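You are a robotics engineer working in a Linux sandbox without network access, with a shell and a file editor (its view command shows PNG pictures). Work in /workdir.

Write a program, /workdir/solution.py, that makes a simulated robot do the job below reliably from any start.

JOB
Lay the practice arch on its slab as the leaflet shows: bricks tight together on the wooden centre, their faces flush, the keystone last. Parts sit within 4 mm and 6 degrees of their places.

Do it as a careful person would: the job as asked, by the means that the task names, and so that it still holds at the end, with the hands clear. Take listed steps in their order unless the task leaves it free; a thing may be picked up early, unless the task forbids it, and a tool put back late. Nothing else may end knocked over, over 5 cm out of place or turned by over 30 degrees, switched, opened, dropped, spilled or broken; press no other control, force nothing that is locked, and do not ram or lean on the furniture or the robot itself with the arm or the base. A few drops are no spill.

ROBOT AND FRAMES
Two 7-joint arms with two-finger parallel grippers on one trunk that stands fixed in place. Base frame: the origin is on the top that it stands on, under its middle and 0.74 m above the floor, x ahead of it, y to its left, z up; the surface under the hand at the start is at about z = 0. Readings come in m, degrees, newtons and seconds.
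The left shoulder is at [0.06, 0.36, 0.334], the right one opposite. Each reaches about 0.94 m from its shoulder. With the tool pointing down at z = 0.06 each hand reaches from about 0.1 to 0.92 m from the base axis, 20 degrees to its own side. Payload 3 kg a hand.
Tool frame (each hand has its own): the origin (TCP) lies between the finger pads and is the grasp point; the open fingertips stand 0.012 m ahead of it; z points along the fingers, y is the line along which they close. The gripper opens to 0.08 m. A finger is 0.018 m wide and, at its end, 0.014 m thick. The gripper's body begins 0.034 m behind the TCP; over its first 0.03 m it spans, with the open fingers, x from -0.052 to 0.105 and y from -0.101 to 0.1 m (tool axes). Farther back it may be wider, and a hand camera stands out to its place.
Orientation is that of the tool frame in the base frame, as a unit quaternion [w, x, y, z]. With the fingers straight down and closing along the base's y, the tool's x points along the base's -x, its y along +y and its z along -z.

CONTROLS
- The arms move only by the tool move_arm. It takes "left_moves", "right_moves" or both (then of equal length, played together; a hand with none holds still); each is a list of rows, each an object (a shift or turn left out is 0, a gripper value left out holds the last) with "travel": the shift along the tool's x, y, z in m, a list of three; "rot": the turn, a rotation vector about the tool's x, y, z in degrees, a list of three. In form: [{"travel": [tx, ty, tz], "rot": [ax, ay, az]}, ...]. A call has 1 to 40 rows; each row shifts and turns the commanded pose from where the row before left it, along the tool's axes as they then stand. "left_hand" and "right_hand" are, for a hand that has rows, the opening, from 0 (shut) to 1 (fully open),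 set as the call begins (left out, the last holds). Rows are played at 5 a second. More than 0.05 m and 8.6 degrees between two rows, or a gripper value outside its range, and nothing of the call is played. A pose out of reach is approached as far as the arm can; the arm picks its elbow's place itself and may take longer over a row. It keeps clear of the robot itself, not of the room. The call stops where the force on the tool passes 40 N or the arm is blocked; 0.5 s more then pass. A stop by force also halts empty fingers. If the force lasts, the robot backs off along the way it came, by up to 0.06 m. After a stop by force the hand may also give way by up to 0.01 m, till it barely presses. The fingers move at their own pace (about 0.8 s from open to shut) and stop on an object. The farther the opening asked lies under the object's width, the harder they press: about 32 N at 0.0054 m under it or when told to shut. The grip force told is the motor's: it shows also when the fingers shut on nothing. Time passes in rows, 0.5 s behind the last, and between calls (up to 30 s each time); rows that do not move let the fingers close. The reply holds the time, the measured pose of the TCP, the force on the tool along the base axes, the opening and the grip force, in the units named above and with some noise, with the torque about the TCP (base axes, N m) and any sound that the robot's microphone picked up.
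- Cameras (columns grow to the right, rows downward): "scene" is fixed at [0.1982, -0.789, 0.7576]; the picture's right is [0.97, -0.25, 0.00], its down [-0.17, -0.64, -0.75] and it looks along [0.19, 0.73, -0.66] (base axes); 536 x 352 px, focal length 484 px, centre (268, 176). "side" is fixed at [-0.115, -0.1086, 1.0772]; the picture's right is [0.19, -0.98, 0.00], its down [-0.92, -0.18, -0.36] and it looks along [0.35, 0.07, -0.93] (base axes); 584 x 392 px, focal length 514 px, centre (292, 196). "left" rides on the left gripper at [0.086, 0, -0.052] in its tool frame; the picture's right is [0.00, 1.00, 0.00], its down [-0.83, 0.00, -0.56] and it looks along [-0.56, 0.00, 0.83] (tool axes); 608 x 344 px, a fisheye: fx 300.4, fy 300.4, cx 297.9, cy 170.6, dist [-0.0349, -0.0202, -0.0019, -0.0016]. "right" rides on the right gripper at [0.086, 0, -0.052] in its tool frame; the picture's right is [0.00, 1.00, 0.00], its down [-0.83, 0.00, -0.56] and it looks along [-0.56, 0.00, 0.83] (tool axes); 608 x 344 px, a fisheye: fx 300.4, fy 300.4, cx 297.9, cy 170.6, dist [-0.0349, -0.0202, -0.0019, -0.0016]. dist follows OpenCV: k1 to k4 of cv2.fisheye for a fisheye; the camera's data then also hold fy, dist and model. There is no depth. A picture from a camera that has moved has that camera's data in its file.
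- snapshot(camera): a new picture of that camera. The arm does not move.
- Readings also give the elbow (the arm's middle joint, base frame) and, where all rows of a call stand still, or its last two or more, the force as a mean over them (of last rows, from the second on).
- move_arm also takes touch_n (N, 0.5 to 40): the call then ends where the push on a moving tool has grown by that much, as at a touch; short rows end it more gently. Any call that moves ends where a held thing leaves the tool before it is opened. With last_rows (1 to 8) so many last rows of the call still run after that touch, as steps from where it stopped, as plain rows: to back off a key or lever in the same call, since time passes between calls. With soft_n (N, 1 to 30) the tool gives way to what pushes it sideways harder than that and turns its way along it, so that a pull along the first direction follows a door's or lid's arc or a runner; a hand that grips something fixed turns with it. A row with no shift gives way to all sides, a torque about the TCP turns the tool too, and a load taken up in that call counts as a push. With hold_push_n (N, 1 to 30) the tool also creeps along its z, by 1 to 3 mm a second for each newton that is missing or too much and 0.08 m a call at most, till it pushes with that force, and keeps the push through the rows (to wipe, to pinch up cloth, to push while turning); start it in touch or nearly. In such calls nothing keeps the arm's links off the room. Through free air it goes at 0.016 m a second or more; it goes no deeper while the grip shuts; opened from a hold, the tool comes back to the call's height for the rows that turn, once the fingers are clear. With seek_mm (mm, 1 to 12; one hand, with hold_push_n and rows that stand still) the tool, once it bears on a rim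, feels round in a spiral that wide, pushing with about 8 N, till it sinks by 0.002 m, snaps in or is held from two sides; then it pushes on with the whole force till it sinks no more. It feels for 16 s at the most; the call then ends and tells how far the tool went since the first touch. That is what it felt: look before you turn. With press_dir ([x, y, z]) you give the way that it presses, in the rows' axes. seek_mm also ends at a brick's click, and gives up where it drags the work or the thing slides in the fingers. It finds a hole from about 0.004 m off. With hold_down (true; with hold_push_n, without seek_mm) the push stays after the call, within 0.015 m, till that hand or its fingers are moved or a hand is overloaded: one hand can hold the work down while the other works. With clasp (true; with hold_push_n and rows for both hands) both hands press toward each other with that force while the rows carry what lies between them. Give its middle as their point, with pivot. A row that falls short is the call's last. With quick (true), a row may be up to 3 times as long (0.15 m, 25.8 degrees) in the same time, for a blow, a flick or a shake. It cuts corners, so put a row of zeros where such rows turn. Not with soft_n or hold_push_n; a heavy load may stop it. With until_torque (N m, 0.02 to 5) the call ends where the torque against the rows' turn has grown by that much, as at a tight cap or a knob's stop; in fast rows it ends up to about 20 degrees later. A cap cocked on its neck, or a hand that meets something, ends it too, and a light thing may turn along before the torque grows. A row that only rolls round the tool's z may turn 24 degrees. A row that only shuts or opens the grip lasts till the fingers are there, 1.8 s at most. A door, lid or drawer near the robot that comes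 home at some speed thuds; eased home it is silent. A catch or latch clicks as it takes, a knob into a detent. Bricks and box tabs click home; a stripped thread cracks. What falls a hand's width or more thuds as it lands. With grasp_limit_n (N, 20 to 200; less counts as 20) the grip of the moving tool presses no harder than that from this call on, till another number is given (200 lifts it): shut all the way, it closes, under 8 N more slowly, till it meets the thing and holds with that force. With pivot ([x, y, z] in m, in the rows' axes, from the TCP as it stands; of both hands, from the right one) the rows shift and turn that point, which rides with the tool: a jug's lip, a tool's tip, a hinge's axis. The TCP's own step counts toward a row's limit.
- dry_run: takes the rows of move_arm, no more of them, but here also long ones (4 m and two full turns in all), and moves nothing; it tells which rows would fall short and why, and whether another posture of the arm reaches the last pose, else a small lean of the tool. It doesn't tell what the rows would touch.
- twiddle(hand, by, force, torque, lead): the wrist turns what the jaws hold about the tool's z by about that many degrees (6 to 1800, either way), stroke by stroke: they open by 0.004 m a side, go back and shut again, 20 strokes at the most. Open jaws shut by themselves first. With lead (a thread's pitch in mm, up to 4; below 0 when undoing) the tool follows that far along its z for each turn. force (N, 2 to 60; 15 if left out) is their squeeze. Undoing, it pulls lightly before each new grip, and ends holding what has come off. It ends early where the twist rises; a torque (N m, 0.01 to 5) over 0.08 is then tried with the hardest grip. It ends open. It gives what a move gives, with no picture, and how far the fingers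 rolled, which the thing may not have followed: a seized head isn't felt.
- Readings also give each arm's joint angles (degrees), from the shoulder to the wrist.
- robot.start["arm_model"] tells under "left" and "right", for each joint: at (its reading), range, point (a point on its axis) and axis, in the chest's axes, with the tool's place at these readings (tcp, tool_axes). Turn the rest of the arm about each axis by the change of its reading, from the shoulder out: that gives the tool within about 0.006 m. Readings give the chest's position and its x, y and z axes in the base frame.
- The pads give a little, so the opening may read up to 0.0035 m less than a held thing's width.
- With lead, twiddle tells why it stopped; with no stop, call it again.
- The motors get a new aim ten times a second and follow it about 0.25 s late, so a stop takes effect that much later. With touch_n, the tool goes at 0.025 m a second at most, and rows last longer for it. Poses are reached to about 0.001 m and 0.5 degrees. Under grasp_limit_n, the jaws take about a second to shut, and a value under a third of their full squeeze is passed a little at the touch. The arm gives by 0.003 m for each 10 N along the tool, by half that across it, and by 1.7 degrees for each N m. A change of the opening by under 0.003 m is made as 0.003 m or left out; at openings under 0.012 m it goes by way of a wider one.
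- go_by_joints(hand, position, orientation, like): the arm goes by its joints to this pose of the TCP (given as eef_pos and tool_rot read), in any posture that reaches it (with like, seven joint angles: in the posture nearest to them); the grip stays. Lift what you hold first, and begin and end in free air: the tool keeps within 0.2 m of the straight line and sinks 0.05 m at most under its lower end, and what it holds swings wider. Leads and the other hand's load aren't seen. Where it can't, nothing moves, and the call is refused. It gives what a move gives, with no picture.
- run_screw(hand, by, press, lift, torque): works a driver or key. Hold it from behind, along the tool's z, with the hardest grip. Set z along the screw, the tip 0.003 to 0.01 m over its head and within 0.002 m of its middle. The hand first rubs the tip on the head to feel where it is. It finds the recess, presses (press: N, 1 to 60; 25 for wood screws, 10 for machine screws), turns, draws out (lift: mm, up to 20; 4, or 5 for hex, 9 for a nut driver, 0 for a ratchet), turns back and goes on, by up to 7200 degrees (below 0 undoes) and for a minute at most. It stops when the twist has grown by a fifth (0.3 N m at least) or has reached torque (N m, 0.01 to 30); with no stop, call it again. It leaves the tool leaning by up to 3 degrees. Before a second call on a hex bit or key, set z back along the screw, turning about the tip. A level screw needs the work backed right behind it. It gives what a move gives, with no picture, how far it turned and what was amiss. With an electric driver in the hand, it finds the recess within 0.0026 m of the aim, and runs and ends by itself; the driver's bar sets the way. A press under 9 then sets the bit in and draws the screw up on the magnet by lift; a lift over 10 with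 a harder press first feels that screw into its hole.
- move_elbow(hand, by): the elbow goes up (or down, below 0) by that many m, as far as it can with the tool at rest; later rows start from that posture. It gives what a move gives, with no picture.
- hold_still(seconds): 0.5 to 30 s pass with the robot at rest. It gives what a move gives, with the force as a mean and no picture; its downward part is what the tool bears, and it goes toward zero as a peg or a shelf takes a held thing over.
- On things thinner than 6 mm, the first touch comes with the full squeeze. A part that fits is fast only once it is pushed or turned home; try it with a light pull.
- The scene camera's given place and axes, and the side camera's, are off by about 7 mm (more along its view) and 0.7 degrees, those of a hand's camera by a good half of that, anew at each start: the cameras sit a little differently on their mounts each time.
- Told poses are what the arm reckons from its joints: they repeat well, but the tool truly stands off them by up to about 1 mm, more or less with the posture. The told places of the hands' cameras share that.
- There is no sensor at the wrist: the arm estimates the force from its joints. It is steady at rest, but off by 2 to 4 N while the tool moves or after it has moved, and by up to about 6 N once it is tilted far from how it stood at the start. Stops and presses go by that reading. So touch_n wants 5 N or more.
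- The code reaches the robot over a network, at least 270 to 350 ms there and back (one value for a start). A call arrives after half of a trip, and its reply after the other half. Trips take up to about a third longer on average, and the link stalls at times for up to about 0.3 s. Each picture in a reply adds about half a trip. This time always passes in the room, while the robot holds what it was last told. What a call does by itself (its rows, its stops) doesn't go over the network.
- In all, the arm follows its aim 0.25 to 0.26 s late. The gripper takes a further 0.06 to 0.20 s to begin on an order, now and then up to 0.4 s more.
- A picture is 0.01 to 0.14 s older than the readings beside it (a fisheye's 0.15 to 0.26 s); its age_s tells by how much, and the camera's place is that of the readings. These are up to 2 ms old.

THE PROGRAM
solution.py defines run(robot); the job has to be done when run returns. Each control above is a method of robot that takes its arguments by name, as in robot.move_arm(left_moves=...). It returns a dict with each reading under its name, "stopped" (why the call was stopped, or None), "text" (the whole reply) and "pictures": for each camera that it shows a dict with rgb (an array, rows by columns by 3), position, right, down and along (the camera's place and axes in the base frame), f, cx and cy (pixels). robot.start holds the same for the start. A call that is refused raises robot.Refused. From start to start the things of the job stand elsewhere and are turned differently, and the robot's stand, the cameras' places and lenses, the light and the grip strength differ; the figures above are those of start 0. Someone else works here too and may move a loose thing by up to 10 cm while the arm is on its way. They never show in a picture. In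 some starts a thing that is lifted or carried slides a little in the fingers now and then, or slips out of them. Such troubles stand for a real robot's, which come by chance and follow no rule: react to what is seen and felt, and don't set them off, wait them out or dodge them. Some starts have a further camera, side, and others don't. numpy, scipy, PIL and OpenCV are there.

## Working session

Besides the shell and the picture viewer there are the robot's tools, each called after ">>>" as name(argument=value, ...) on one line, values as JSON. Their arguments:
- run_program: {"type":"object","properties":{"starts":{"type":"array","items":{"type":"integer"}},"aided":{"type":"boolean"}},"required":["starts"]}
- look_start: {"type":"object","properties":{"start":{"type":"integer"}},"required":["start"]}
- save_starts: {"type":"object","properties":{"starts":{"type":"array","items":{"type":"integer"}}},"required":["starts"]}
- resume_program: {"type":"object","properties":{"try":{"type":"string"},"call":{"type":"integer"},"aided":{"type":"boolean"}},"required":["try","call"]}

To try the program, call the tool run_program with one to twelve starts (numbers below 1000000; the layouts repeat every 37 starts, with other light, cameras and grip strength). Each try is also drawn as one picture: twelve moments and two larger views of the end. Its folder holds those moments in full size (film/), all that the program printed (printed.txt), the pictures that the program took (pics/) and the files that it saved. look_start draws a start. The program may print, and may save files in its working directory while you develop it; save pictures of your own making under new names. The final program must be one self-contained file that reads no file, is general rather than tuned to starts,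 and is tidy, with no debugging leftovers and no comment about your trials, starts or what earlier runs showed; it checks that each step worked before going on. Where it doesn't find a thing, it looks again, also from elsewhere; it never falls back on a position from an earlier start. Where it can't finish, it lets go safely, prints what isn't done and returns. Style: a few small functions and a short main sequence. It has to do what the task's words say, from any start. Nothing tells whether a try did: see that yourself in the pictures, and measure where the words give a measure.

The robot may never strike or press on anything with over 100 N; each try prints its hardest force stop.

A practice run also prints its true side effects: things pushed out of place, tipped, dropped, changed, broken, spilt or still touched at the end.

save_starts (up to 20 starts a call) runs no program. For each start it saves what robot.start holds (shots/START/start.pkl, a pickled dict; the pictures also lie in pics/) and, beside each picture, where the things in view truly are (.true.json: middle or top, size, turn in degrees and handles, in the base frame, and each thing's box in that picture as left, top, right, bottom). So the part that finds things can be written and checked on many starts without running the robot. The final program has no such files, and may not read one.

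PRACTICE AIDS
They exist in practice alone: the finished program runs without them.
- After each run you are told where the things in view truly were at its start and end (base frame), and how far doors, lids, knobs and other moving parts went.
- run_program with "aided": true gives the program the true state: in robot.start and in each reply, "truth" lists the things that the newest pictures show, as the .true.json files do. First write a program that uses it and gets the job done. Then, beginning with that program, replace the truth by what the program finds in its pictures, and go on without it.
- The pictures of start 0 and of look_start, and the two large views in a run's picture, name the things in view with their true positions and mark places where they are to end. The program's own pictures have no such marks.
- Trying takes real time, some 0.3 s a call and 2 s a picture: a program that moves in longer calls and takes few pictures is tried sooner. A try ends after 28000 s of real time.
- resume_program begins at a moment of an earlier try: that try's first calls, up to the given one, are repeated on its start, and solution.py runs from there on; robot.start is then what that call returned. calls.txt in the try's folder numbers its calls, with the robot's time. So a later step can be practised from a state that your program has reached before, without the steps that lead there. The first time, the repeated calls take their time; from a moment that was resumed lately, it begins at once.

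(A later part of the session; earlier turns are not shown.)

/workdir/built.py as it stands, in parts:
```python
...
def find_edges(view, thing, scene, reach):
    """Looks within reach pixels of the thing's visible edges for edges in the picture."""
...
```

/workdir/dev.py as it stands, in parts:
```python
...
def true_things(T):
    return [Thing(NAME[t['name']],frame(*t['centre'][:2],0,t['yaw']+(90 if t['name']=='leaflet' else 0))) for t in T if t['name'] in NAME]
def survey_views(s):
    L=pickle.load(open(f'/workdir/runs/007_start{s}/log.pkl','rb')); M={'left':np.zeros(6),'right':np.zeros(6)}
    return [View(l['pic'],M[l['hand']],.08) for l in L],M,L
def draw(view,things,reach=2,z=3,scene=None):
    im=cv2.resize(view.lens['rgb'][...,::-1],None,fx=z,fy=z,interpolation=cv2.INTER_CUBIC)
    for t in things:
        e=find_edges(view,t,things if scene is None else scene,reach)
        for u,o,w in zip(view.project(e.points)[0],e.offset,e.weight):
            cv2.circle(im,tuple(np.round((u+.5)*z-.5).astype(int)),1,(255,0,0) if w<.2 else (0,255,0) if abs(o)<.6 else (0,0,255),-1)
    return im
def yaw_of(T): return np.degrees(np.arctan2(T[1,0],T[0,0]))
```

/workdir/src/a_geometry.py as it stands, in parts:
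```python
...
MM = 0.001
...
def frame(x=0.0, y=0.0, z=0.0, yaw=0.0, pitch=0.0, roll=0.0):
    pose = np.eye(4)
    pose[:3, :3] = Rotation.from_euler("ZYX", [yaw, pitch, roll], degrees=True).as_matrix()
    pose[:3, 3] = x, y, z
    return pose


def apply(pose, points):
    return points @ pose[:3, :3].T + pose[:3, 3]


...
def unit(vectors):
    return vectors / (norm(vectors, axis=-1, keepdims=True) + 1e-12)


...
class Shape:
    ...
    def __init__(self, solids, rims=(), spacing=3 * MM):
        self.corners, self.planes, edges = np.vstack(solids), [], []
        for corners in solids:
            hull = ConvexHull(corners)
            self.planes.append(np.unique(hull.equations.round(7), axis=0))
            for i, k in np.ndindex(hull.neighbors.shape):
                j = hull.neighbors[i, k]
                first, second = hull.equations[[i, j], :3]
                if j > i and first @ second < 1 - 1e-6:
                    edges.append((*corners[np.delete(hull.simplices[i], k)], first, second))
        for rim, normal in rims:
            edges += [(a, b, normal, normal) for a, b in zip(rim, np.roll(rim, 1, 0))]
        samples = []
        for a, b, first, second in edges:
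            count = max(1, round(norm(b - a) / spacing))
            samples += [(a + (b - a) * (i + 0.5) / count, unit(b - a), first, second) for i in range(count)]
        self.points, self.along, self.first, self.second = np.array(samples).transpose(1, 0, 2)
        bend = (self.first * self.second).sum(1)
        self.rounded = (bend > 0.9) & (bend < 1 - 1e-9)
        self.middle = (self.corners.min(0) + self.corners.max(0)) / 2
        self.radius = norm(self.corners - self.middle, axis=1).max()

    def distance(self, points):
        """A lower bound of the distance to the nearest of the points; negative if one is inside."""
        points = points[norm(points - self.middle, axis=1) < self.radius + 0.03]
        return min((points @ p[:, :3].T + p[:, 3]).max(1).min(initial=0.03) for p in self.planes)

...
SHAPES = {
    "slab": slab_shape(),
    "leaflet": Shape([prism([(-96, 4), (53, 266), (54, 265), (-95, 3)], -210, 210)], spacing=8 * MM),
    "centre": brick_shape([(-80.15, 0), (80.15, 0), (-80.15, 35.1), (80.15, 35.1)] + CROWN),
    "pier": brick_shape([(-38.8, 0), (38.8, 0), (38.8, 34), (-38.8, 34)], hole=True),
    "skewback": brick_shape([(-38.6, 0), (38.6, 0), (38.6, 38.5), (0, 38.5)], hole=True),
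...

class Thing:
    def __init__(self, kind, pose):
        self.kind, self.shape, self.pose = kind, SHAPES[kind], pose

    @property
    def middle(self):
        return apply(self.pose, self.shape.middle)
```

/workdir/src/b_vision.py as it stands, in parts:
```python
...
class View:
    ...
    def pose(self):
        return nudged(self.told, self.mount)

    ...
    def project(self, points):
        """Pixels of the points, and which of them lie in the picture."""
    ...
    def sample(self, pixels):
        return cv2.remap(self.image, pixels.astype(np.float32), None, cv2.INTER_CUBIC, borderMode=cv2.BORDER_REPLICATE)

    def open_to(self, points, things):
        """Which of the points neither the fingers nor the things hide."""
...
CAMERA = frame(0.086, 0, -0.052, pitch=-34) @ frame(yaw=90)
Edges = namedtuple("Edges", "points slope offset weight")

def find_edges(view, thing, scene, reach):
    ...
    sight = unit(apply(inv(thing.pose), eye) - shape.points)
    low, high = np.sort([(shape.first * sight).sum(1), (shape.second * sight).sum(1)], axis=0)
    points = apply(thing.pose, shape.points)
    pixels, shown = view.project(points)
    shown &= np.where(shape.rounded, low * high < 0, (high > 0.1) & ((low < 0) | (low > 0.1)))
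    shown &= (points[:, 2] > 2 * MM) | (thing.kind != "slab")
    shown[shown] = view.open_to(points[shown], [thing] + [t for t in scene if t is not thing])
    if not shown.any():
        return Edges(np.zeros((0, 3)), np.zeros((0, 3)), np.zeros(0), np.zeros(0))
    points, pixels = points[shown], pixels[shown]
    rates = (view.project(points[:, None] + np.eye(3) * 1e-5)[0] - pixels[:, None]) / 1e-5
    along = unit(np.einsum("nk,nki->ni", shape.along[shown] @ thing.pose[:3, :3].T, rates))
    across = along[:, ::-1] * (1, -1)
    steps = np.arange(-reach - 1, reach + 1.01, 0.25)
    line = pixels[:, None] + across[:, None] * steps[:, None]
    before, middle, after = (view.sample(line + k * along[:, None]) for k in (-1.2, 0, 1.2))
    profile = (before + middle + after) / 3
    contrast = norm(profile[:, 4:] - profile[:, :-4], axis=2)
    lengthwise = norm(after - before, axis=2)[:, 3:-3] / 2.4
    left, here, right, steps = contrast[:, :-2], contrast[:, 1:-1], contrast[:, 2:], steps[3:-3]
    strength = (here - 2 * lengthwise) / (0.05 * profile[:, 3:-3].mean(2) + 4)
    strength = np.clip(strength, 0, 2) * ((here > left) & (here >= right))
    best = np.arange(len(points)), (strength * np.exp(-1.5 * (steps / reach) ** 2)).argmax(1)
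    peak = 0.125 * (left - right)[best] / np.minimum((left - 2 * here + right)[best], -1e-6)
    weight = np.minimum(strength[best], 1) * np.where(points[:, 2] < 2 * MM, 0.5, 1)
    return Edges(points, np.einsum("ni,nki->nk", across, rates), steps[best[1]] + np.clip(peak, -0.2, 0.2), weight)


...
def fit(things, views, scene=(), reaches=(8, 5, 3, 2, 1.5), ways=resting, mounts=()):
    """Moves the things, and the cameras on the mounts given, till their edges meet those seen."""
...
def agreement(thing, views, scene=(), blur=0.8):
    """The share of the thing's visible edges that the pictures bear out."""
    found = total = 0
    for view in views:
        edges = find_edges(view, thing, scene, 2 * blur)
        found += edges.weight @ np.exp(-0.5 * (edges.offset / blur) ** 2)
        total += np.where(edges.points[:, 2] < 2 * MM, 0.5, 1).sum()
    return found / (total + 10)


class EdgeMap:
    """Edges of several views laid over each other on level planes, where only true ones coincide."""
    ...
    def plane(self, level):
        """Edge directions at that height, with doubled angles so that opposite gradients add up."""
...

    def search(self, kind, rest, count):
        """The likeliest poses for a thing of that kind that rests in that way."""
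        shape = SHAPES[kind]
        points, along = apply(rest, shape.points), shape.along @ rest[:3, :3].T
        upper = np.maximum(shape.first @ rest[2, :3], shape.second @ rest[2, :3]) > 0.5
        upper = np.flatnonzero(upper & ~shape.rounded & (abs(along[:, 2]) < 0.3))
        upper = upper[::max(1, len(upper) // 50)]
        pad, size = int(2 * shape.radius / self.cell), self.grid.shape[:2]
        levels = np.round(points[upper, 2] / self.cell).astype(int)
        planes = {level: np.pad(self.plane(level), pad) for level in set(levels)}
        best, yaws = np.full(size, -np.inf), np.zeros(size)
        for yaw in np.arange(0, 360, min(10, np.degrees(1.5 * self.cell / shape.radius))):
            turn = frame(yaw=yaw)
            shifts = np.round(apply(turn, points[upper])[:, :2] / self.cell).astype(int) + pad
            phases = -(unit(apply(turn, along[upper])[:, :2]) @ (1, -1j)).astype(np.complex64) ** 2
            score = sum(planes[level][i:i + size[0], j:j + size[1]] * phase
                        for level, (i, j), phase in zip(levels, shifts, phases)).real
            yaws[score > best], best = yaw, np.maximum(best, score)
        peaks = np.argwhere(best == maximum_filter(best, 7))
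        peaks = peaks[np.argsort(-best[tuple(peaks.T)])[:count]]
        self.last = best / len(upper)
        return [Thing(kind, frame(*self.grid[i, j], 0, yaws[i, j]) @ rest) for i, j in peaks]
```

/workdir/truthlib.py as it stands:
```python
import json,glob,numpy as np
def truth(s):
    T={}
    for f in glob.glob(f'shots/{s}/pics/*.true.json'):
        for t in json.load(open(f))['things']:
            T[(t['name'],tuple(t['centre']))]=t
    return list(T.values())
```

View /workdir/v/a.png

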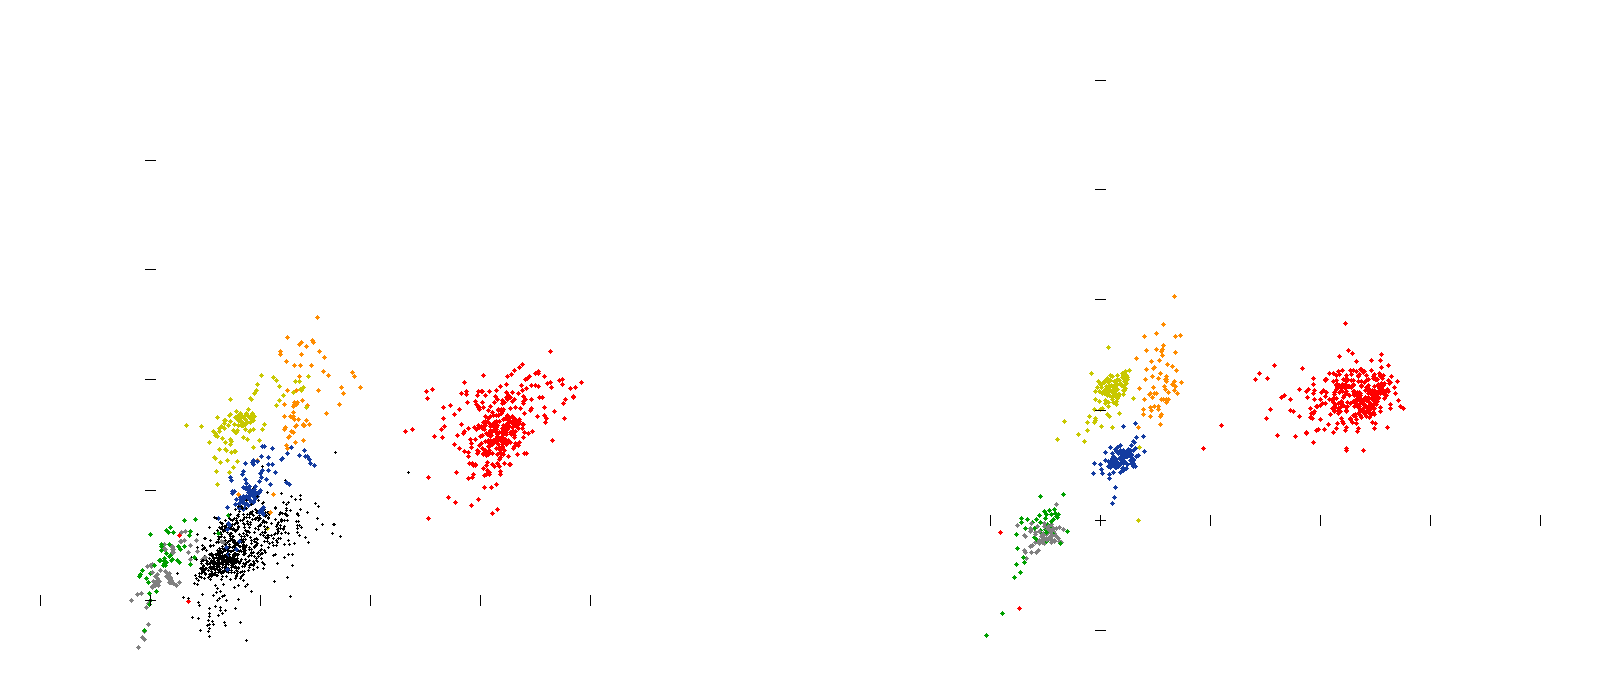

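```bash
cd /workdir && python - <<'E'
s=open('src/b_vision.py').read()
i=s.index("    def search(self")
s=s[:i]+'''    def search(self, kind, rest):
        """Poses for a thing of that kind that rests in that way, the likeliest first."""
        shape, size = SHAPES[kind], self.grid.shape[:2]
        points, along = apply(rest, shape.points), shape.along @ rest[:3, :3].T
        upper = np.flatnonzero(upper_edges(shape, rest) & (abs(along[:, 2]) < 0.3))
        upper = upper[::max(1, len(upper) // 50)]
        levels = np.round(points[upper, 2] / self.cell).astype(int)
        pad = int(2 * shape.radius / self.cell)
        planes = {level: np.pad(self.plane(level), pad) for level in set(levels)}
        sweep = 180 if kind in TWO_WAY and abs(rest[2, 2]) > 0.99 else 360
        peaks = []
        for yaw in np.arange(0, sweep, min(10, np.degrees(1.5 * self.cell / shape.radius))):
            turn = frame(yaw=yaw)
            shifts = np.round(apply(turn, points[upper])[:, :2] / self.cell).astype(int) + pad
            phases = -(unit(apply(turn, along[upper])[:, :2]) @ (1, -1j)).astype(np.complex64) ** 2
            score = sum(planes[level][i:i + size[0], j:j + size[1]] * phase
                        for level, (i, j), phase in zip(levels, shifts, phases)).real / len(upper)
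            tops = (score == maximum_filter(score, 7)) & (score > 0.12)
            peaks += [(s, *place, yaw) for s, place in zip(score[tops], self.grid[tops])]
        tried = np.zeros((0, 3))
        for _, x, y, yaw in sorted(peaks, reverse=True)[:1500]:
            turned = abs((tried[:, 2] - yaw + sweep / 2) % sweep - sweep / 2)
            if not ((norm(tried[:, :2] - (x, y), axis=1) < 4 * self.cell) & (turned < 25)).any():
                tried = np.vstack([tried, (x, y, yaw)])
                yield Thing(kind, frame(x, y, 0, yaw) @ rest)


def upper_edges(shape, pose):
    return (np.maximum(shape.first @ pose[2, :3], shape.second @ pose[2, :3]) > 0.45) & ~shape.rounded


def colour_fits(thing, views, scene=()):
    """Whether the thing's upper side shows the hue of its kind."""
    points = thing.shape.points[upper_edges(thing.shape, thing.pose)][::3]
    points = apply(thing.pose, 0.8 * points + 0.2 * points.mean(0))
    colours = []
    for view in views:
        pixels, shown = view.project(points)
        shown &= view.open_to(points, [t for t in scene if t is not thing])
        colours.append(view.sample(pixels[None])[0][shown])
    colours = np.log(np.maximum(np.vstack(colours), 0) + 5)
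    return len(colours) > 5 and norm(np.median(-np.diff(colours), axis=0) - HUES[thing.kind]) < 0.24


def clearance(shape, pose, things):
    """How near a shape at that pose comes to the things, up to 3 cm; negative if they overlap."""
    gaps = [0.03]
    for thing in things:
        if norm(apply(pose, shape.middle) - thing.middle) < shape.radius + thing.shape.radius + 0.03:
            into = inv(thing.pose) @ pose
            gaps += [thing.shape.distance(apply(into, shape.points)), shape.distance(apply(inv(into), thing.shape.points))]
    return min(gaps)


def detect(wanted, edge_map, scene, rests=lambda kind: [np.eye(4)], least=0.45, reaches=(5, 3, 2, 1.5), blur=0.8):
    """Finds as many as it can of the wanted kinds (a list, with repeats) beside the known scene."""
    views, rated, found, wanted = edge_map.views, [], [], list(wanted)
    for kind in dict.fromkeys(wanted):
        for rest in rests(kind):
            fresh = (t for t in edge_map.search(kind, rest)
                     if clearance(t.shape, t.pose, scene) > -6 * MM and colour_fits(t, views, scene))
            for thing in itertools.islice(fresh, 4 + 4 * wanted.count(kind)):
                fit([thing], views, scene, reaches)
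                rated.append((agreement(thing, views, scene, blur), thing))
    for rating, thing in sorted(rated, key=lambda entry: -entry[0]):
        if rating > least and thing.kind in wanted and clearance(thing.shape, thing.pose, [*scene, *found]) > -3 * MM:
            wanted.remove(thing.kind)
            found.append(thing)
    detect.rated = rated
    return found
'''
open('src/b_vision.py','w').write(s)
s=open('src/a_geometry.py').read()
s=s.replace('''

class Thing:''','''TWO_WAY = ("slab", "centre", "brick", "keystone")  # the same after half a turn about the vertical
HUES = {  # log(red / green), log(green / blue)
    "slab": (0.04, 0.07), "leaflet": (0.04, 0.08), "centre": (0.28, 0.38), "pier": (0.2, 0.21),
    "skewback": (0.18, 0.33), "brick": (0.65, 0.32), "keystone": (0.04, 0.08),
}


class Thing:''')
open('src/a_geometry.py','w').write(s)
E
cat > t7.py <<'E'
from dev import *
import sys
PARTS=['centre']+['pier']*2+['skewback']*2+['brick']*6+['keystone']
for s in map(int,sys.argv[1:]):
    V,M,L=survey_views(s); T=true_things(truth(s)); t0=time.time()
    lo,hi=(-.1,-1),(.8,.8); M=list(M.values())
    S=detect(['slab'],EdgeMap(V,lo,hi,.005),[],reaches=(8,5,4),blur=2.5); r0=sorted((round(r,2) for r,_ in detect.rated),reverse=True)[:4]
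    fit(S,V,[],(10,8,5,3,2,1.5),mounts=M); t1=time.time()
    F=detect(['leaflet']*2,EdgeMap(V,(.3,-1),(.9,1),.006),S,reaches=(20,12,8,5,3,2),least=.6,blur=1.2); r1=sorted(((round(r,2),*np.round(t.pose[:2,3],2).tolist()) for r,t in detect.rated),reverse=True)[:7]
    t2=time.time()
    P=detect(PARTS,EdgeMap(V,lo,hi),S+F); t3=time.time()
    print(s,'time',round(t1-t0),round(t2-t1),round(t3-t2),'n',len(F),len(P),'slab',*r0); print('   leaf',[tuple(map(float,r)) for r in r1],[t.pose[:2,3] for t in T if t.kind=='leaflet'])
    def err(t):
        c=[(norm(t.pose[:2,3]-u.pose[:2,3])*1000,abs((yaw_of(t.pose)-yaw_of(u.pose)+(90 if t.kind in TWO_WAY else 180))%(180 if t.kind in TWO_WAY else 360)-(90 if t.kind in TWO_WAY else 180))) for u in T if u.kind==t.kind]
        return min(c)
    ok=lambda t:err(t)[0]<5 and err(t)[1]<5
    print('   wrong',[(t.kind,err(t)) for t in S+P if not ok(t)],'true min',round(min(r for r,t in detect.rated if t in P),2),
      'false top',[(t.kind,round(float(r),2),int(err(t)[0]),int(err(t)[1])) for r,t in sorted(detect.rated,key=lambda e:-e[0]) if not ok(t)][:6],flush=True)
E
python t7.py 0 1 2 3 4 5 > v/o1 2>&1 & sleep 1; OMP_NUM_THREADS=1 python t7.py 6 7 8 13 17 23 > v/o2 2>&1; wait; cat v/o1 v/o2
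```

```text
0 time 3 2 19 n 0 12 slab 0.64 0.4 0.36 0.35
   leaf [(0.3, 0.5, -0.1), (0.29, 0.43, -0.02), (0.28, 0.43, 0.01), (0.25, 0.52, -0.09), (0.25, 0.44, -0.06), (0.23, 0.52, -0.05), (0.23, 0.52, -0.08)] [array([0.62, 0.01])]
   wrong [] true min 0.7 false top [('pier', 0.67, 1, 179), ('pier', 0.6, 1, 179), ('centre', 0.5, 18, 1), ('keystone', 0.46, 2, 89), ('skewback', 0.45, 38, 179), ('skewback', 0.44, 344, 54)]
1 time 3 2 21 n 0 12 slab 0.7 0.42 0.4 0.4
   leaf [(0.27, 0.52, -0.06), (0.26, 0.52, -0.0), (0.26, 0.52, -0.01), (0.26, 0.52, -0.1), (0.23, 0.51, -0.13), (0.2, 0.52, 0.02), (0.19, 0.51, -0.07)] [array([ 0.63, -0.03])]
   wrong [('pier', (np.float64(0.7991102679234315), np.float64(179.64388300190038)))] true min 0.66 false top [('pier', 0.67, 0, 179), ('pier', 0.55, 0, 179), ('skewback', 0.42, 38, 179), ('centre', 0.41, 25, 3), ('skewback', 0.4, 443, 130), ('centre', 0.39, 34, 3)]
2 time 3 2 21 n 2 12 slab 0.68 0.47 0.41 0.4
   leaf [(0.92, 0.63, 0.08), (0.92, 0.63, 0.08), (0.36, 0.52, 0.16), (0.33, 0.52, 0.17), (0.31, 0.52, 0.12), (0.29, 0.52, 0.21), (0.28, 0.52, 0.08)] [array([0.63, 0.08])]
   wrong [] true min 0.75 false top [('pier', 0.68, 0, 179), ('pier', 0.66, 1, 179), ('pier', 0.51, 265, 139), ('skewback', 0.49, 39, 179), ('skewback', 0.48, 38, 179), ('pier', 0.45, 356, 40)]
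3 time 3 2 19 n 0 12 slab 0.69 0.47 0.45 0.43
   leaf [(0.3, 0.52, 0.27), (0.29, 0.52, 0.31), (0.26, 0.52, 0.19), (0.25, 0.52, 0.36), (0.23, 0.5, -0.44), (0.22, 0.5, -0.36), (0.22, 0.47, 0.3)] [array([ 0.62, -0.46])]
   wrong [] true min 0.68 false top [('pier', 0.66, 1, 179), ('pier', 0.49, 335, 122), ('centre', 0.48, 15, 0), ('skewback', 0.47, 38, 179), ('keystone', 0.43, 3, 89), ('skewback', 0.43, 37, 179)]
4 time 3 2 22 n 0 12 slab 0.71 0.46 0.44 0.43
   leaf [(0.29, 0.45, -0.22), (0.28, 0.53, -0.28), (0.28, 0.45, -0.32), (0.27, 0.53, -0.28), (0.26, 0.46, -0.31), (0.26, 0.45, -0.19), (0.23, 0.46, -0.26)] [array([ 0.65, -0.22])]
   wrong [] true min 0.74 false top [('pier', 0.66, 2, 179), ('pier', 0.66, 1, 179), ('centre', 0.49, 30, 3), ('centre', 0.48, 20, 2), ('skewback', 0.44, 39, 179), ('centre', 0.41, 30, 4)]
5 time 4 3 21 n 0 12 slab 0.62 0.42 0.38 0.38
   leaf [(0.4, 0.5, -0.1), (0.4, 0.5, -0.1), (0.36, 0.5, -0.04), (0.33, 0.43, -0.1), (0.3, 0.43, -0.14), (0.29, 0.43, -0.04), (0.27, 0.43, -0.01)] [array([ 0.62, -0.09])]
   wrong [] true min 0.67 false top [('pier', 0.64, 0, 179), ('pier', 0.64, 0, 179), ('skewback', 0.46, 39, 179), ('centre', 0.42, 29, 3), ('pier', 0.4, 212, 60), ('centre', 0.4, 19, 1)]
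6 time 3 2 18 n 0 12 slab 0.65 0.44 0.42 0.41
   leaf [(0.27, 0.51, -0.07), (0.27, 0.51, -0.07), (0.27, 0.5, -0.52), (0.27, 0.45, -0.52), (0.27, 0.45, -0.52), (0.26, 0.54, -0.52), (0.26, 0.49, -0.52)] [array([0.62, 0.02])]
   wrong [] true min 0.64 false top [('pier', 0.65, 0, 179), ('pier', 0.6, 0, 179), ('skewback', 0.47, 142, 81), ('centre', 0.44, 30, 3), ('brick', 0.42, 367, 15), ('brick', 0.42, 372, 18)]
7 time 3 2 18 n 0 12 slab 0.6 0.44 0.38 0.37
   leaf [(0.23, 0.46, -0.07), (0.23, 0.45, -0.12), (0.22, 0.45, -0.11), (0.22, 0.45, -0.15), (0.16, 0.48, -0.04), (0.16, 0.46, -0.09), (0.14, 0.47, -0.07)] [array([ 0.64, -0.03])]
   wrong [] true min 0.64 false top [('pier', 0.72, 0, 179), ('pier', 0.71, 0, 179), ('centre', 0.49, 22, 2), ('skewback', 0.46, 39, 179), ('centre', 0.45, 26, 1), ('skewback', 0.42, 493, 3)]
8 time 3 2 18 n 0 12 slab 0.66 0.42 0.41 0.38
   leaf [(0.37, 0.5, -0.38), (0.34, 0.53, 0.15), (0.34, 0.53, 0.13), (0.31, 0.53, 0.11), (0.28, 0.53, 0.52), (0.27, 0.46, -0.01), (0.25, 0.46, -0.04)] [array([0.64, 0.06])]
   wrong [] true min 0.62 false top [('pier', 0.65, 0, 179), ('pier', 0.62, 0, 179), ('skewback', 0.55, 38, 179), ('pier', 0.49, 151, 179), ('skewback', 0.44, 39, 179), ('pier', 0.42, 151, 0)]
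13 time 3 2 18 n 0 12 slab 0.65 0.46 0.43 0.42
   leaf [(0.44, 0.34, -0.62), (0.34, 0.46, -0.62), (0.32, 0.47, -0.62), (0.29, 0.53, 0.15), (0.28, 0.53, 0.5), (0.26, 0.53, 0.11), (0.23, 0.53, 0.08)] [array([ 0.65, -0.02])]
   wrong [('pier', (np.float64(2.4978182221492222), np.float64(179.99006021312653)))] true min 0.63 false top [('pier', 0.64, 2, 179), ('skewback', 0.54, 37, 179), ('pier', 0.52, 2, 179), ('pier', 0.41, 115, 87), ('skewback', 0.4, 36, 179), ('pier', 0.36, 289, 79)]
17 time 3 3 19 n 1 12 slab 0.72 0.42 0.41 0.39
   leaf [(0.87, 0.57, 0.03), (0.21, 0.47, -0.1), (0.2, 0.48, 0.12), (0.19, 0.47, 0.15), (0.19, 0.47, 0.13), (0.19, 0.47, 0.05), (0.17, 0.46, -0.08)] [array([0.57, 0.03])]
   wrong [] true min 0.65 false top [('pier', 0.64, 0, 179), ('pier', 0.64, 0, 179), ('skewback', 0.5, 39, 179), ('centre', 0.45, 23, 0), ('centre', 0.45, 24, 0), ('brick', 0.41, 434, 61)]
23 time 4 3 19 n 0 12 slab 0.65 0.37 0.37 0.37
   leaf [(0.28, 0.52, -0.04), (0.28, 0.52, -0.06), (0.26, 0.53, 0.28), (0.26, 0.53, 0.27), (0.25, 0.52, -0.02), (0.24, 0.53, 0.22), (0.24, 0.53, 0.21)] [array([0.64, 0.21])]
   wrong [('pier', (np.float64(1.8667221203847941), np.float64(179.34101507748005)))] true min 0.64 false top [('pier', 0.68, 1, 179), ('skewback', 0.48, 38, 179), ('skewback', 0.45, 37, 179), ('brick', 0.44, 5, 88), ('brick', 0.41, 7, 89), ('pier', 0.4, 238, 11)]
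```

```bash
cd /workdir && python - <<'E'
s=open('src/b_vision.py').read()
s=s.replace('''        sweep = 180 if kind in TWO_WAY and abs(rest[2, 2]) > 0.99 else 360
''','''        sweep = 180 if kind in TWO_WAY and abs(rest[2, 2]) > 0.99 else 360
        span = 30 if kind == "leaflet" else sweep / 2  # a leaflet faces the robot
''').replace("np.arange(0, sweep, min(","np.arange(-span, span, min(")
s=s.replace('"points slope offset weight")','"points slope offset weight worth")').replace("np.zeros(0), np.zeros(0))","*np.zeros((3, 0)))")
s=s.replace('''    weight = np.minimum(strength[best], 1) * np.where(points[:, 2] < 2 * MM, 0.5, 1)
    return Edges(points, np.einsum("ni,nki->nk", across, rates), steps[best[1]] + np.clip(peak, -0.2, 0.2), weight)''',
'''    worth = np.where(shape.rim[shown], 4, np.where(points[:, 2] < 2 * MM, 0.5, 1))
    return Edges(points, np.einsum("ni,nki->nk", across, rates), steps[best[1]] + np.clip(peak, -0.2, 0.2),
                 worth * np.minimum(strength[best], 1), worth)''')
s=s.replace("total += np.where(edges.points[:, 2] < 2 * MM, 0.5, 1).sum()","total += edges.worth.sum()")
s=s.replace("upper_edges(shape, rest) & (abs(along[:, 2]) < 0.3))","upper_edges(shape, rest) & (abs(along[:, 2]) < 0.9))")
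open('src/b_vision.py','w').write(s)
s=open('src/a_geometry.py').read()
s=s.replace("        self.rounded = (bend > 0.9) & (bend < 1 - 1e-9)\n","        self.rim = bend > 1 - 1e-9\n        self.rounded = (bend > 0.9) & ~self.rim\n")
open('src/a_geometry.py','w').write(s)
s=open('t7.py').read()
s=s.replace("(.3,-1),(.9,1),.006","(.3,-1),(.9,1),.008")
open('t7.py','w').write(s)
E
export OMP_NUM_THREADS=1; python t7.py 0 1 2 3 4 5 > v/o1 2>&1 & sleep 1; python t7.py 6 7 8 13 17 23 > v/o2 2>&1; wait; cat v/o1 v/o2 | cut -c1-250
```

```text
0 time 3 3 30 n 1 11 slab 0.64 0.44 0.39 0.36
   leaf [(0.91, 0.62, 0.01), (0.19, 0.5, -0.24), (0.16, 0.49, -0.12), (0.16, 0.48, -0.06), (0.14, 0.44, -0.06), (0.13, 0.49, -0.18), (0.12, 0.48, 0.14)] [array([0.62, 0.01])]
   wrong [] true min 0.71 false top [('pier', 0.51, 1, 179), ('pier', 0.48, 247, 164), ('keystone', 0.47, 2, 89), ('pier', 0.46, 243, 15), ('centre', 0.45, 25, 1), ('pier', 0.44, 1, 179)]
1 time 3 3 31 n 1 12 slab 0.7 0.46 0.46 0.41
   leaf [(0.92, 0.63, -0.03), (0.22, 0.5, -0.13), (0.2, 0.5, -0.13), (0.19, 0.41, -0.06), (0.18, 0.39, 0.78), (0.16, 0.51, 0.1), (0.16, 0.51, -0.05)] [array([ 0.63, -0.03])]
   wrong [] true min 0.66 false top [('pier', 0.51, 0, 179), ('centre', 0.48, 15, 2), ('pier', 0.45, 0, 179), ('pier', 0.42, 232, 146), ('pier', 0.42, 232, 33), ('pier', 0.42, 147, 33)]
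2 time 3 4 36 n 1 12 slab 0.68 0.43 0.38 0.38
   leaf [(0.92, 0.63, 0.08), (0.25, 0.53, 0.09), (0.22, 0.5, -0.08), (0.21, 0.38, 0.7), (0.2, 0.5, -0.18), (0.18, 0.5, -0.14), (0.15, 0.45, 0.05)] [array([0.63, 0.08])]
   wrong [] true min 0.75 false top [('skewback', 0.59, 38, 179), ('skewback', 0.59, 38, 179), ('centre', 0.55, 10, 0), ('pier', 0.51, 265, 40), ('pier', 0.5, 0, 179), ('pier', 0.5, 1, 179)]
3 time 3 3 33 n 2 12 slab 0.69 0.47 0.45 0.44
   leaf [(0.92, 0.64, 0.31), (0.92, 0.62, -0.46), (0.49, 0.5, 0.32), (0.29, 0.56, 0.32), (0.29, 0.5, -0.41), (0.26, 0.5, -0.39), (0.25, 0.5, -0.45)] [array([ 0.62, -0.46])]
   wrong [] true min 0.68 false top [('pier', 0.58, 341, 59), ('pier', 0.58, 334, 121), ('pier', 0.57, 341, 120), ('skewback', 0.57, 38, 179), ('pier', 0.55, 443, 60), ('pier', 0.5, 1, 179)]
4 time 3 3 32 n 1 12 slab 0.71 0.47 0.46 0.44
   leaf [(0.88, 0.65, -0.23), (0.2, 0.52, -0.32), (0.2, 0.42, -0.51), (0.19, 0.51, -0.25), (0.19, 0.42, -0.55), (0.18, 0.51, -0.19), (0.17, 0.51, -0.27)] [array([ 0.65, -0.22])]
   wrong [] true min 0.74 false top [('skewback', 0.56, 39, 179), ('centre', 0.51, 14, 2), ('pier', 0.49, 2, 179), ('pier', 0.49, 127, 89), ('centre', 0.49, 30, 3), ('pier', 0.46, 1, 179)]
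5 time 4 4 36 n 1 12 slab 0.62 0.62 0.4 0.39
   leaf [(0.88, 0.62, -0.09), (0.4, 0.5, -0.1), (0.28, 0.5, -0.22), (0.27, 0.5, -0.25), (0.25, 0.5, -0.04), (0.23, 0.49, 0.07), (0.23, 0.43, -0.79)] [array([ 0.62, -0.09])]
   wrong [('skewback', (np.float64(39.1695136089989), np.float64(179.53357542883128)))] true min 0.53 false top [('skewback', 0.53, 39, 179), ('pier', 0.49, 0, 179), ('skewback', 0.48, 38, 177), ('pier', 0.44, 210, 177), ('pier', 0.44, 0, 179), ('pie
6 time 4 3 31 n 2 12 slab 0.65 0.43 0.42 0.42
   leaf [(0.84, 0.62, 0.02), (0.84, 0.62, 0.02), (0.24, 0.55, 0.04), (0.22, 0.5, 0.13), (0.18, 0.38, 0.69), (0.17, 0.37, -0.37), (0.16, 0.52, 0.18)] [array([0.62, 0.02])]
   wrong [] true min 0.65 false top [('centre', 0.54, 11, 1), ('skewback', 0.48, 38, 179), ('pier', 0.48, 37, 179), ('pier', 0.47, 0, 179), ('pier', 0.44, 0, 179), ('brick', 0.43, 366, 16)]
7 time 3 3 30 n 1 11 slab 0.61 0.42 0.35 0.34
   leaf [(0.92, 0.64, -0.02), (0.18, 0.35, -0.37), (0.14, 0.43, -0.3), (0.13, 0.45, -0.16), (0.13, 0.44, -0.19), (0.13, 0.43, -0.72), (0.13, 0.33, 0.69)] [array([ 0.64, -0.03])]
   wrong [] true min 0.67 false top [('pier', 0.52, 0, 179), ('pier', 0.52, 0, 179), ('centre', 0.49, 22, 2), ('pier', 0.47, 226, 83), ('pier', 0.47, 226, 96), ('centre', 0.45, 26, 1)]
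8 time 3 3 36 n 1 12 slab 0.66 0.41 0.39 0.39
   leaf [(0.9, 0.64, 0.06), (0.2, 0.31, -0.37), (0.19, 0.52, -0.16), (0.16, 0.5, -0.38), (0.16, 0.48, -0.13), (0.15, 0.42, -0.04), (0.14, 0.48, 0.09)] [array([0.64, 0.06])]
   wrong [] true min 0.62 false top [('skewback', 0.63, 37, 179), ('skewback', 0.53, 38, 179), ('pier', 0.5, 0, 179), ('pier', 0.48, 151, 179), ('pier', 0.48, 283, 165), ('pier', 0.48, 283, 14)]
13 time 4 4 35 n 1 12 slab 0.65 0.43 0.43 0.4
   leaf [(0.88, 0.65, -0.02), (0.37, 0.5, 0.73), (0.24, 0.39, 0.63), (0.2, 0.38, 0.57), (0.14, 0.52, 0.17), (0.12, 0.5, 0.06), (0.12, 0.49, 0.16)] [array([ 0.65, -0.02])]
   wrong [] true min 0.63 false top [('skewback', 0.62, 37, 179), ('skewback', 0.5, 36, 179), ('pier', 0.48, 2, 179), ('pier', 0.43, 114, 88), ('pier', 0.39, 278, 135), ('pier', 0.39, 278, 44)]
17 time 4 4 33 n 1 12 slab 0.72 0.5 0.42 0.4
   leaf [(0.87, 0.57, 0.03), (0.19, 0.47, 0.12), (0.19, 0.47, -0.06), (0.18, 0.48, 0.25), (0.18, 0.48, 0.18), (0.18, 0.47, 0.13), (0.18, 0.47, 0.07)] [array([0.57, 0.03])]
   wrong [] true min 0.65 false top [('skewback', 0.56, 39, 179), ('centre', 0.5, 18, 0), ('pier', 0.5, 0, 179), ('pier', 0.48, 0, 179), ('centre', 0.45, 23, 0), ('skewback', 0.4, 250, 28)]
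23 time 4 4 36 n 2 12 slab 0.65 0.43 0.38 0.37
   leaf [(0.92, 0.63, -0.53), (0.85, 0.64, 0.21), (0.4, 0.58, 0.2), (0.26, 0.51, -0.48), (0.16, 0.51, -0.53), (0.16, 0.38, 0.28), (0.14, 0.41, 0.16)] [array([0.64, 0.21])]
   wrong [] true min 0.64 false top [('skewback', 0.53, 37, 179), ('pier', 0.5, 1, 179), ('brick', 0.43, 5, 88), ('brick', 0.4, 7, 89), ('pier', 0.4, 238, 11), ('skewback', 0.38, 27, 100)]
```

```bash
cd /workdir && python - <<'E'
s=open('src/b_vision.py').read()
s=s.replace("(abs(along[:, 2]) < 0.9))","((abs(along[:, 2]) < 0.3) | (kind == \"leaflet\")))")
s=s.replace('''def colour_fits(thing, views, scene=()):
    """Whether the thing's upper side shows the hue of its kind."""''','''def hue_error(thing, views, scene=()):
    """How far the thing's upper side is from showing the hue of its kind."""''')
s=s.replace("return len(colours) > 5 and norm(np.median(-np.diff(colours), axis=0) - HUES[thing.kind]) < 0.24","return norm(np.median(-np.diff(colours), axis=0) - HUES[thing.kind]) if len(colours) > 5 else 1")
s=s.replace("and colour_fits(t, views, scene))","and hue_error(t, views, scene) < 0.25)")
s=s.replace("rated.append((agreement(thing, views, scene, blur), thing))","rated.append((agreement(thing, views, scene, blur) - 0.5 * hue_error(thing, views, scene), thing))")
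s=s.replace("4 + 4 * wanted.count(kind)","8 + 3 * wanted.count(kind)")
s=s.replace('''        if rating > least and thing.kind in wanted and clearance(thing.shape, thing.pose, [*scene, *found]) > -3 * MM:
''','''        free = clearance(thing.shape, thing.pose, [*scene, *found]) > -3 * MM
        if rating > least and thing.kind in wanted and free and all(norm(t.middle - thing.middle) > 0.02 for t in found):
''')
open('src/b_vision.py','w').write(s)
s=open('t7.py').read()
s=s[:s.index("    print('   wrong'")]+'''    R={id(t):r for r,t in detect.rated}
    marg=sorted((round(float(R[id(t)]-max([r for r,u in detect.rated if not ok(u) and clearance(u.shape,u.pose,[t])<-.003],default=0)),2),t.kind) for t in P)
    print('   wrong',[(t.kind,err(t)) for t in S+P if not ok(t)],'true min',round(min(r for r,t in detect.rated if t in P),2),'margins',marg[:3],
      'false free',[(t.kind,round(float(r),2)) for r,t in sorted(detect.rated,key=lambda e:-e[0]) if not ok(t) and clearance(t.shape,t.pose,P)>-.003][:2],flush=True)
'''
s=s.replace("[:7]","[:3]")
open('t7.py','w').write(s)
E
export OMP_NUM_THREADS=1; python t7.py 0 1 2 3 4 5 > v/o1 2>&1 & sleep 1; python t7.py 6 7 8 13 17 23 > v/o2 2>&1; wait; cat v/o1 v/o2 | cut -c1-250
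```

```text
0 time 4 4 20 n 1 12 slab 0.63 0.42 0.37 0.34
   leaf [(0.89, 0.62, 0.01), (0.22, 0.39, 0.7), (0.11, 0.5, -0.24)] [array([0.62, 0.01])]
   wrong [] true min 0.65 margins [(0.23, 'skewback'), (0.26, 'centre'), (0.3, 'skewback')] false free [('skewback', 0.51), ('skewback', 0.51)]
1 time 4 3 21 n 1 12 slab 0.68 0.44 0.44 0.39
   leaf [(0.91, 0.63, -0.03), (0.17, 0.5, -0.13), (0.15, 0.5, -0.13)] [array([ 0.63, -0.03])]
   wrong [] true min 0.64 margins [(0.25, 'centre'), (0.27, 'skewback'), (0.41, 'pier')] false free [('pier', 0.49), ('skewback', 0.48)]
2 time 6 4 23 n 1 12 slab 0.65 0.4 0.4 0.38
   leaf [(0.9, 0.63, 0.08), (0.46, 0.71, 0.07), (0.19, 0.53, 0.09)] [array([0.63, 0.08])]
   wrong [] true min 0.73 margins [(0.35, 'skewback'), (0.36, 'centre'), (0.4, 'skewback')] false free [('skewback', 0.56), ('skewback', 0.55)]
3 time 6 4 24 n 2 12 slab 0.66 0.43 0.42 0.36
   leaf [(0.91, 0.64, 0.31), (0.88, 0.62, -0.46), (0.43, 0.5, 0.32)] [array([ 0.62, -0.46])]
   wrong [] true min 0.65 margins [(0.27, 'skewback'), (0.3, 'centre'), (0.36, 'skewback')] false free [('skewback', 0.55), ('skewback', 0.55)]
4 time 4 4 21 n 1 12 slab 0.7 0.45 0.44 0.42
   leaf [(0.86, 0.65, -0.23), (0.15, 0.52, -0.32), (0.15, 0.51, -0.25)] [array([ 0.65, -0.22])]
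   wrong [] true min 0.7 margins [(0.28, 'centre'), (0.31, 'skewback'), (0.35, 'skewback')] false free [('skewback', 0.53), ('skewback', 0.48)]
5 time 4 4 28 n 1 12 slab 0.61 0.61 0.38 0.34
   leaf [(0.87, 0.62, -0.09), (0.34, 0.5, -0.1), (0.22, 0.5, -0.22)] [array([ 0.62, -0.09])]
   wrong [] true min 0.56 margins [(0.29, 'centre'), (0.3, 'skewback'), (0.34, 'skewback')] false free [('skewback', 0.52), ('pier', 0.47)]
6 time 4 4 20 n 1 12 slab 0.6 0.37 0.35 0.32
   leaf [(0.79, 0.62, 0.02), (0.79, 0.62, 0.02), (0.15, 0.39, -0.12)] [array([0.62, 0.02])]
   wrong [] true min 0.52 margins [(0.16, 'brick'), (0.28, 'skewback'), (0.3, 'skewback')] false free [('pier', 0.47), ('pier', 0.46)]
7 time 4 4 21 n 1 12 slab 0.59 0.4 0.34 0.33
   leaf [(0.9, 0.64, -0.02), (0.11, 0.35, -0.37), (0.1, 0.33, 0.69)] [array([ 0.64, -0.03])]
   wrong [] true min 0.58 margins [(0.27, 'centre'), (0.3, 'skewback'), (0.44, 'brick')] false free [('skewback', 0.56), ('pier', 0.51)]
8 time 4 4 21 n 1 12 slab 0.64 0.38 0.37 0.35
   leaf [(0.87, 0.64, 0.06), (0.1, 0.38, 0.7), (0.1, 0.31, -0.37)] [array([0.64, 0.06])]
   wrong [] true min 0.6 margins [(0.35, 'centre'), (0.36, 'pier'), (0.36, 'skewback')] false free [('skewback', 0.6), ('skewback', 0.49)]
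13 time 4 4 22 n 1 12 slab 0.64 0.43 0.42 0.39
   leaf [(0.87, 0.65, -0.02), (0.32, 0.5, 0.73), (0.24, 0.44, -0.78)] [array([ 0.65, -0.02])]
   wrong [] true min 0.56 margins [(0.32, 'centre'), (0.33, 'skewback'), (0.4, 'pier')] false free [('skewback', 0.6), ('skewback', 0.47)]
17 time 4 4 21 n 1 12 slab 0.7 0.48 0.39 0.38
   leaf [(0.86, 0.57, 0.03), (0.22, 0.4, 0.75), (0.15, 0.47, -0.06)] [array([0.57, 0.03])]
   wrong [] true min 0.62 margins [(0.29, 'brick'), (0.3, 'skewback'), (0.35, 'centre')] false free [('skewback', 0.53), ('skewback', 0.49)]
23 time 4 4 23 n 2 12 slab 0.58 0.37 0.35 0.35
   leaf [(0.87, 0.63, -0.53), (0.81, 0.64, 0.21), (0.37, 0.58, 0.2)] [array([0.64, 0.21])]
   wrong [] true min 0.53 margins [(0.32, 'centre'), (0.36, 'skewback'), (0.44, 'skewback')] false free [('skewback', 0.51), ('skewback', 0.48)]
```

```bash
cd /workdir && cat > t8.py <<'E'
from dev import *
ims=[]
for s in (8,13,2):
    V,M,L=survey_views(s); T=true_things(truth(s)); P=[t for t in T if t.kind!='leaflet']
    fit(P,V,T,(10,8,5,3,2,1.5),mounts=list(M.values()))
    detect(['pier','skewback','brick'],EdgeMap(V,(-.1,-1),(.8,.8)),T)
    for r,t in sorted(detect.rated,key=lambda e:-e[0])[:3]:
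        n=[len(find_edges(v,t,T,2).points) for v in V]; print(s,t.kind,round(r,2),t.pose[:2,3],n)
        v=V[int(np.argmax(n))]; im=cv2.copyMakeBorder(draw(v,[t],scene=T),200,200,200,200,0); u=(v.project(t.middle[None])[0][0]*3).astype(int); ims.append(im[u[1]:u[1]+400,u[0]:u[0]+400])
cv2.imwrite('v/a.png',np.vstack([np.hstack(ims[i:i+3]) for i in (0,3,6)]))
E
python t8.py
```

```text
8 brick 0.76 [ 0.13 -0.01] [0, 0, 0, 76, 0, 0, 0, 0, 134, 0]
8 brick 0.75 [ 0.54 -0.4 ] [0, 0, 0, 0, 134, 95, 79, 76, 0, 134]
8 pier 0.75 [0.37 0.21] [98, 78, 135, 172, 172, 0, 0, 0, 172, 172]
13 pier 0.76 [0.5  0.26] [120, 27, 172, 0, 120, 0, 0, 0, 60, 120]
13 brick 0.75 [0.37 0.26] [134, 134, 43, 101, 101, 0, 0, 0, 68, 101]
13 brick 0.71 [ 0.26 -0.27] [0, 0, 0, 134, 134, 101, 0, 68, 107, 62]
2 pier 0.8 [0.42 0.26] [172, 172, 57, 115, 172, 0, 0, 0, 168, 172]
2 brick 0.79 [0.45 0.16] [68, 0, 68, 16, 101, 0, 0, 0, 101, 101]
2 brick 0.78 [ 0.31 -0.36] [0, 0, 0, 134, 134, 76, 10, 101, 134, 134]
```

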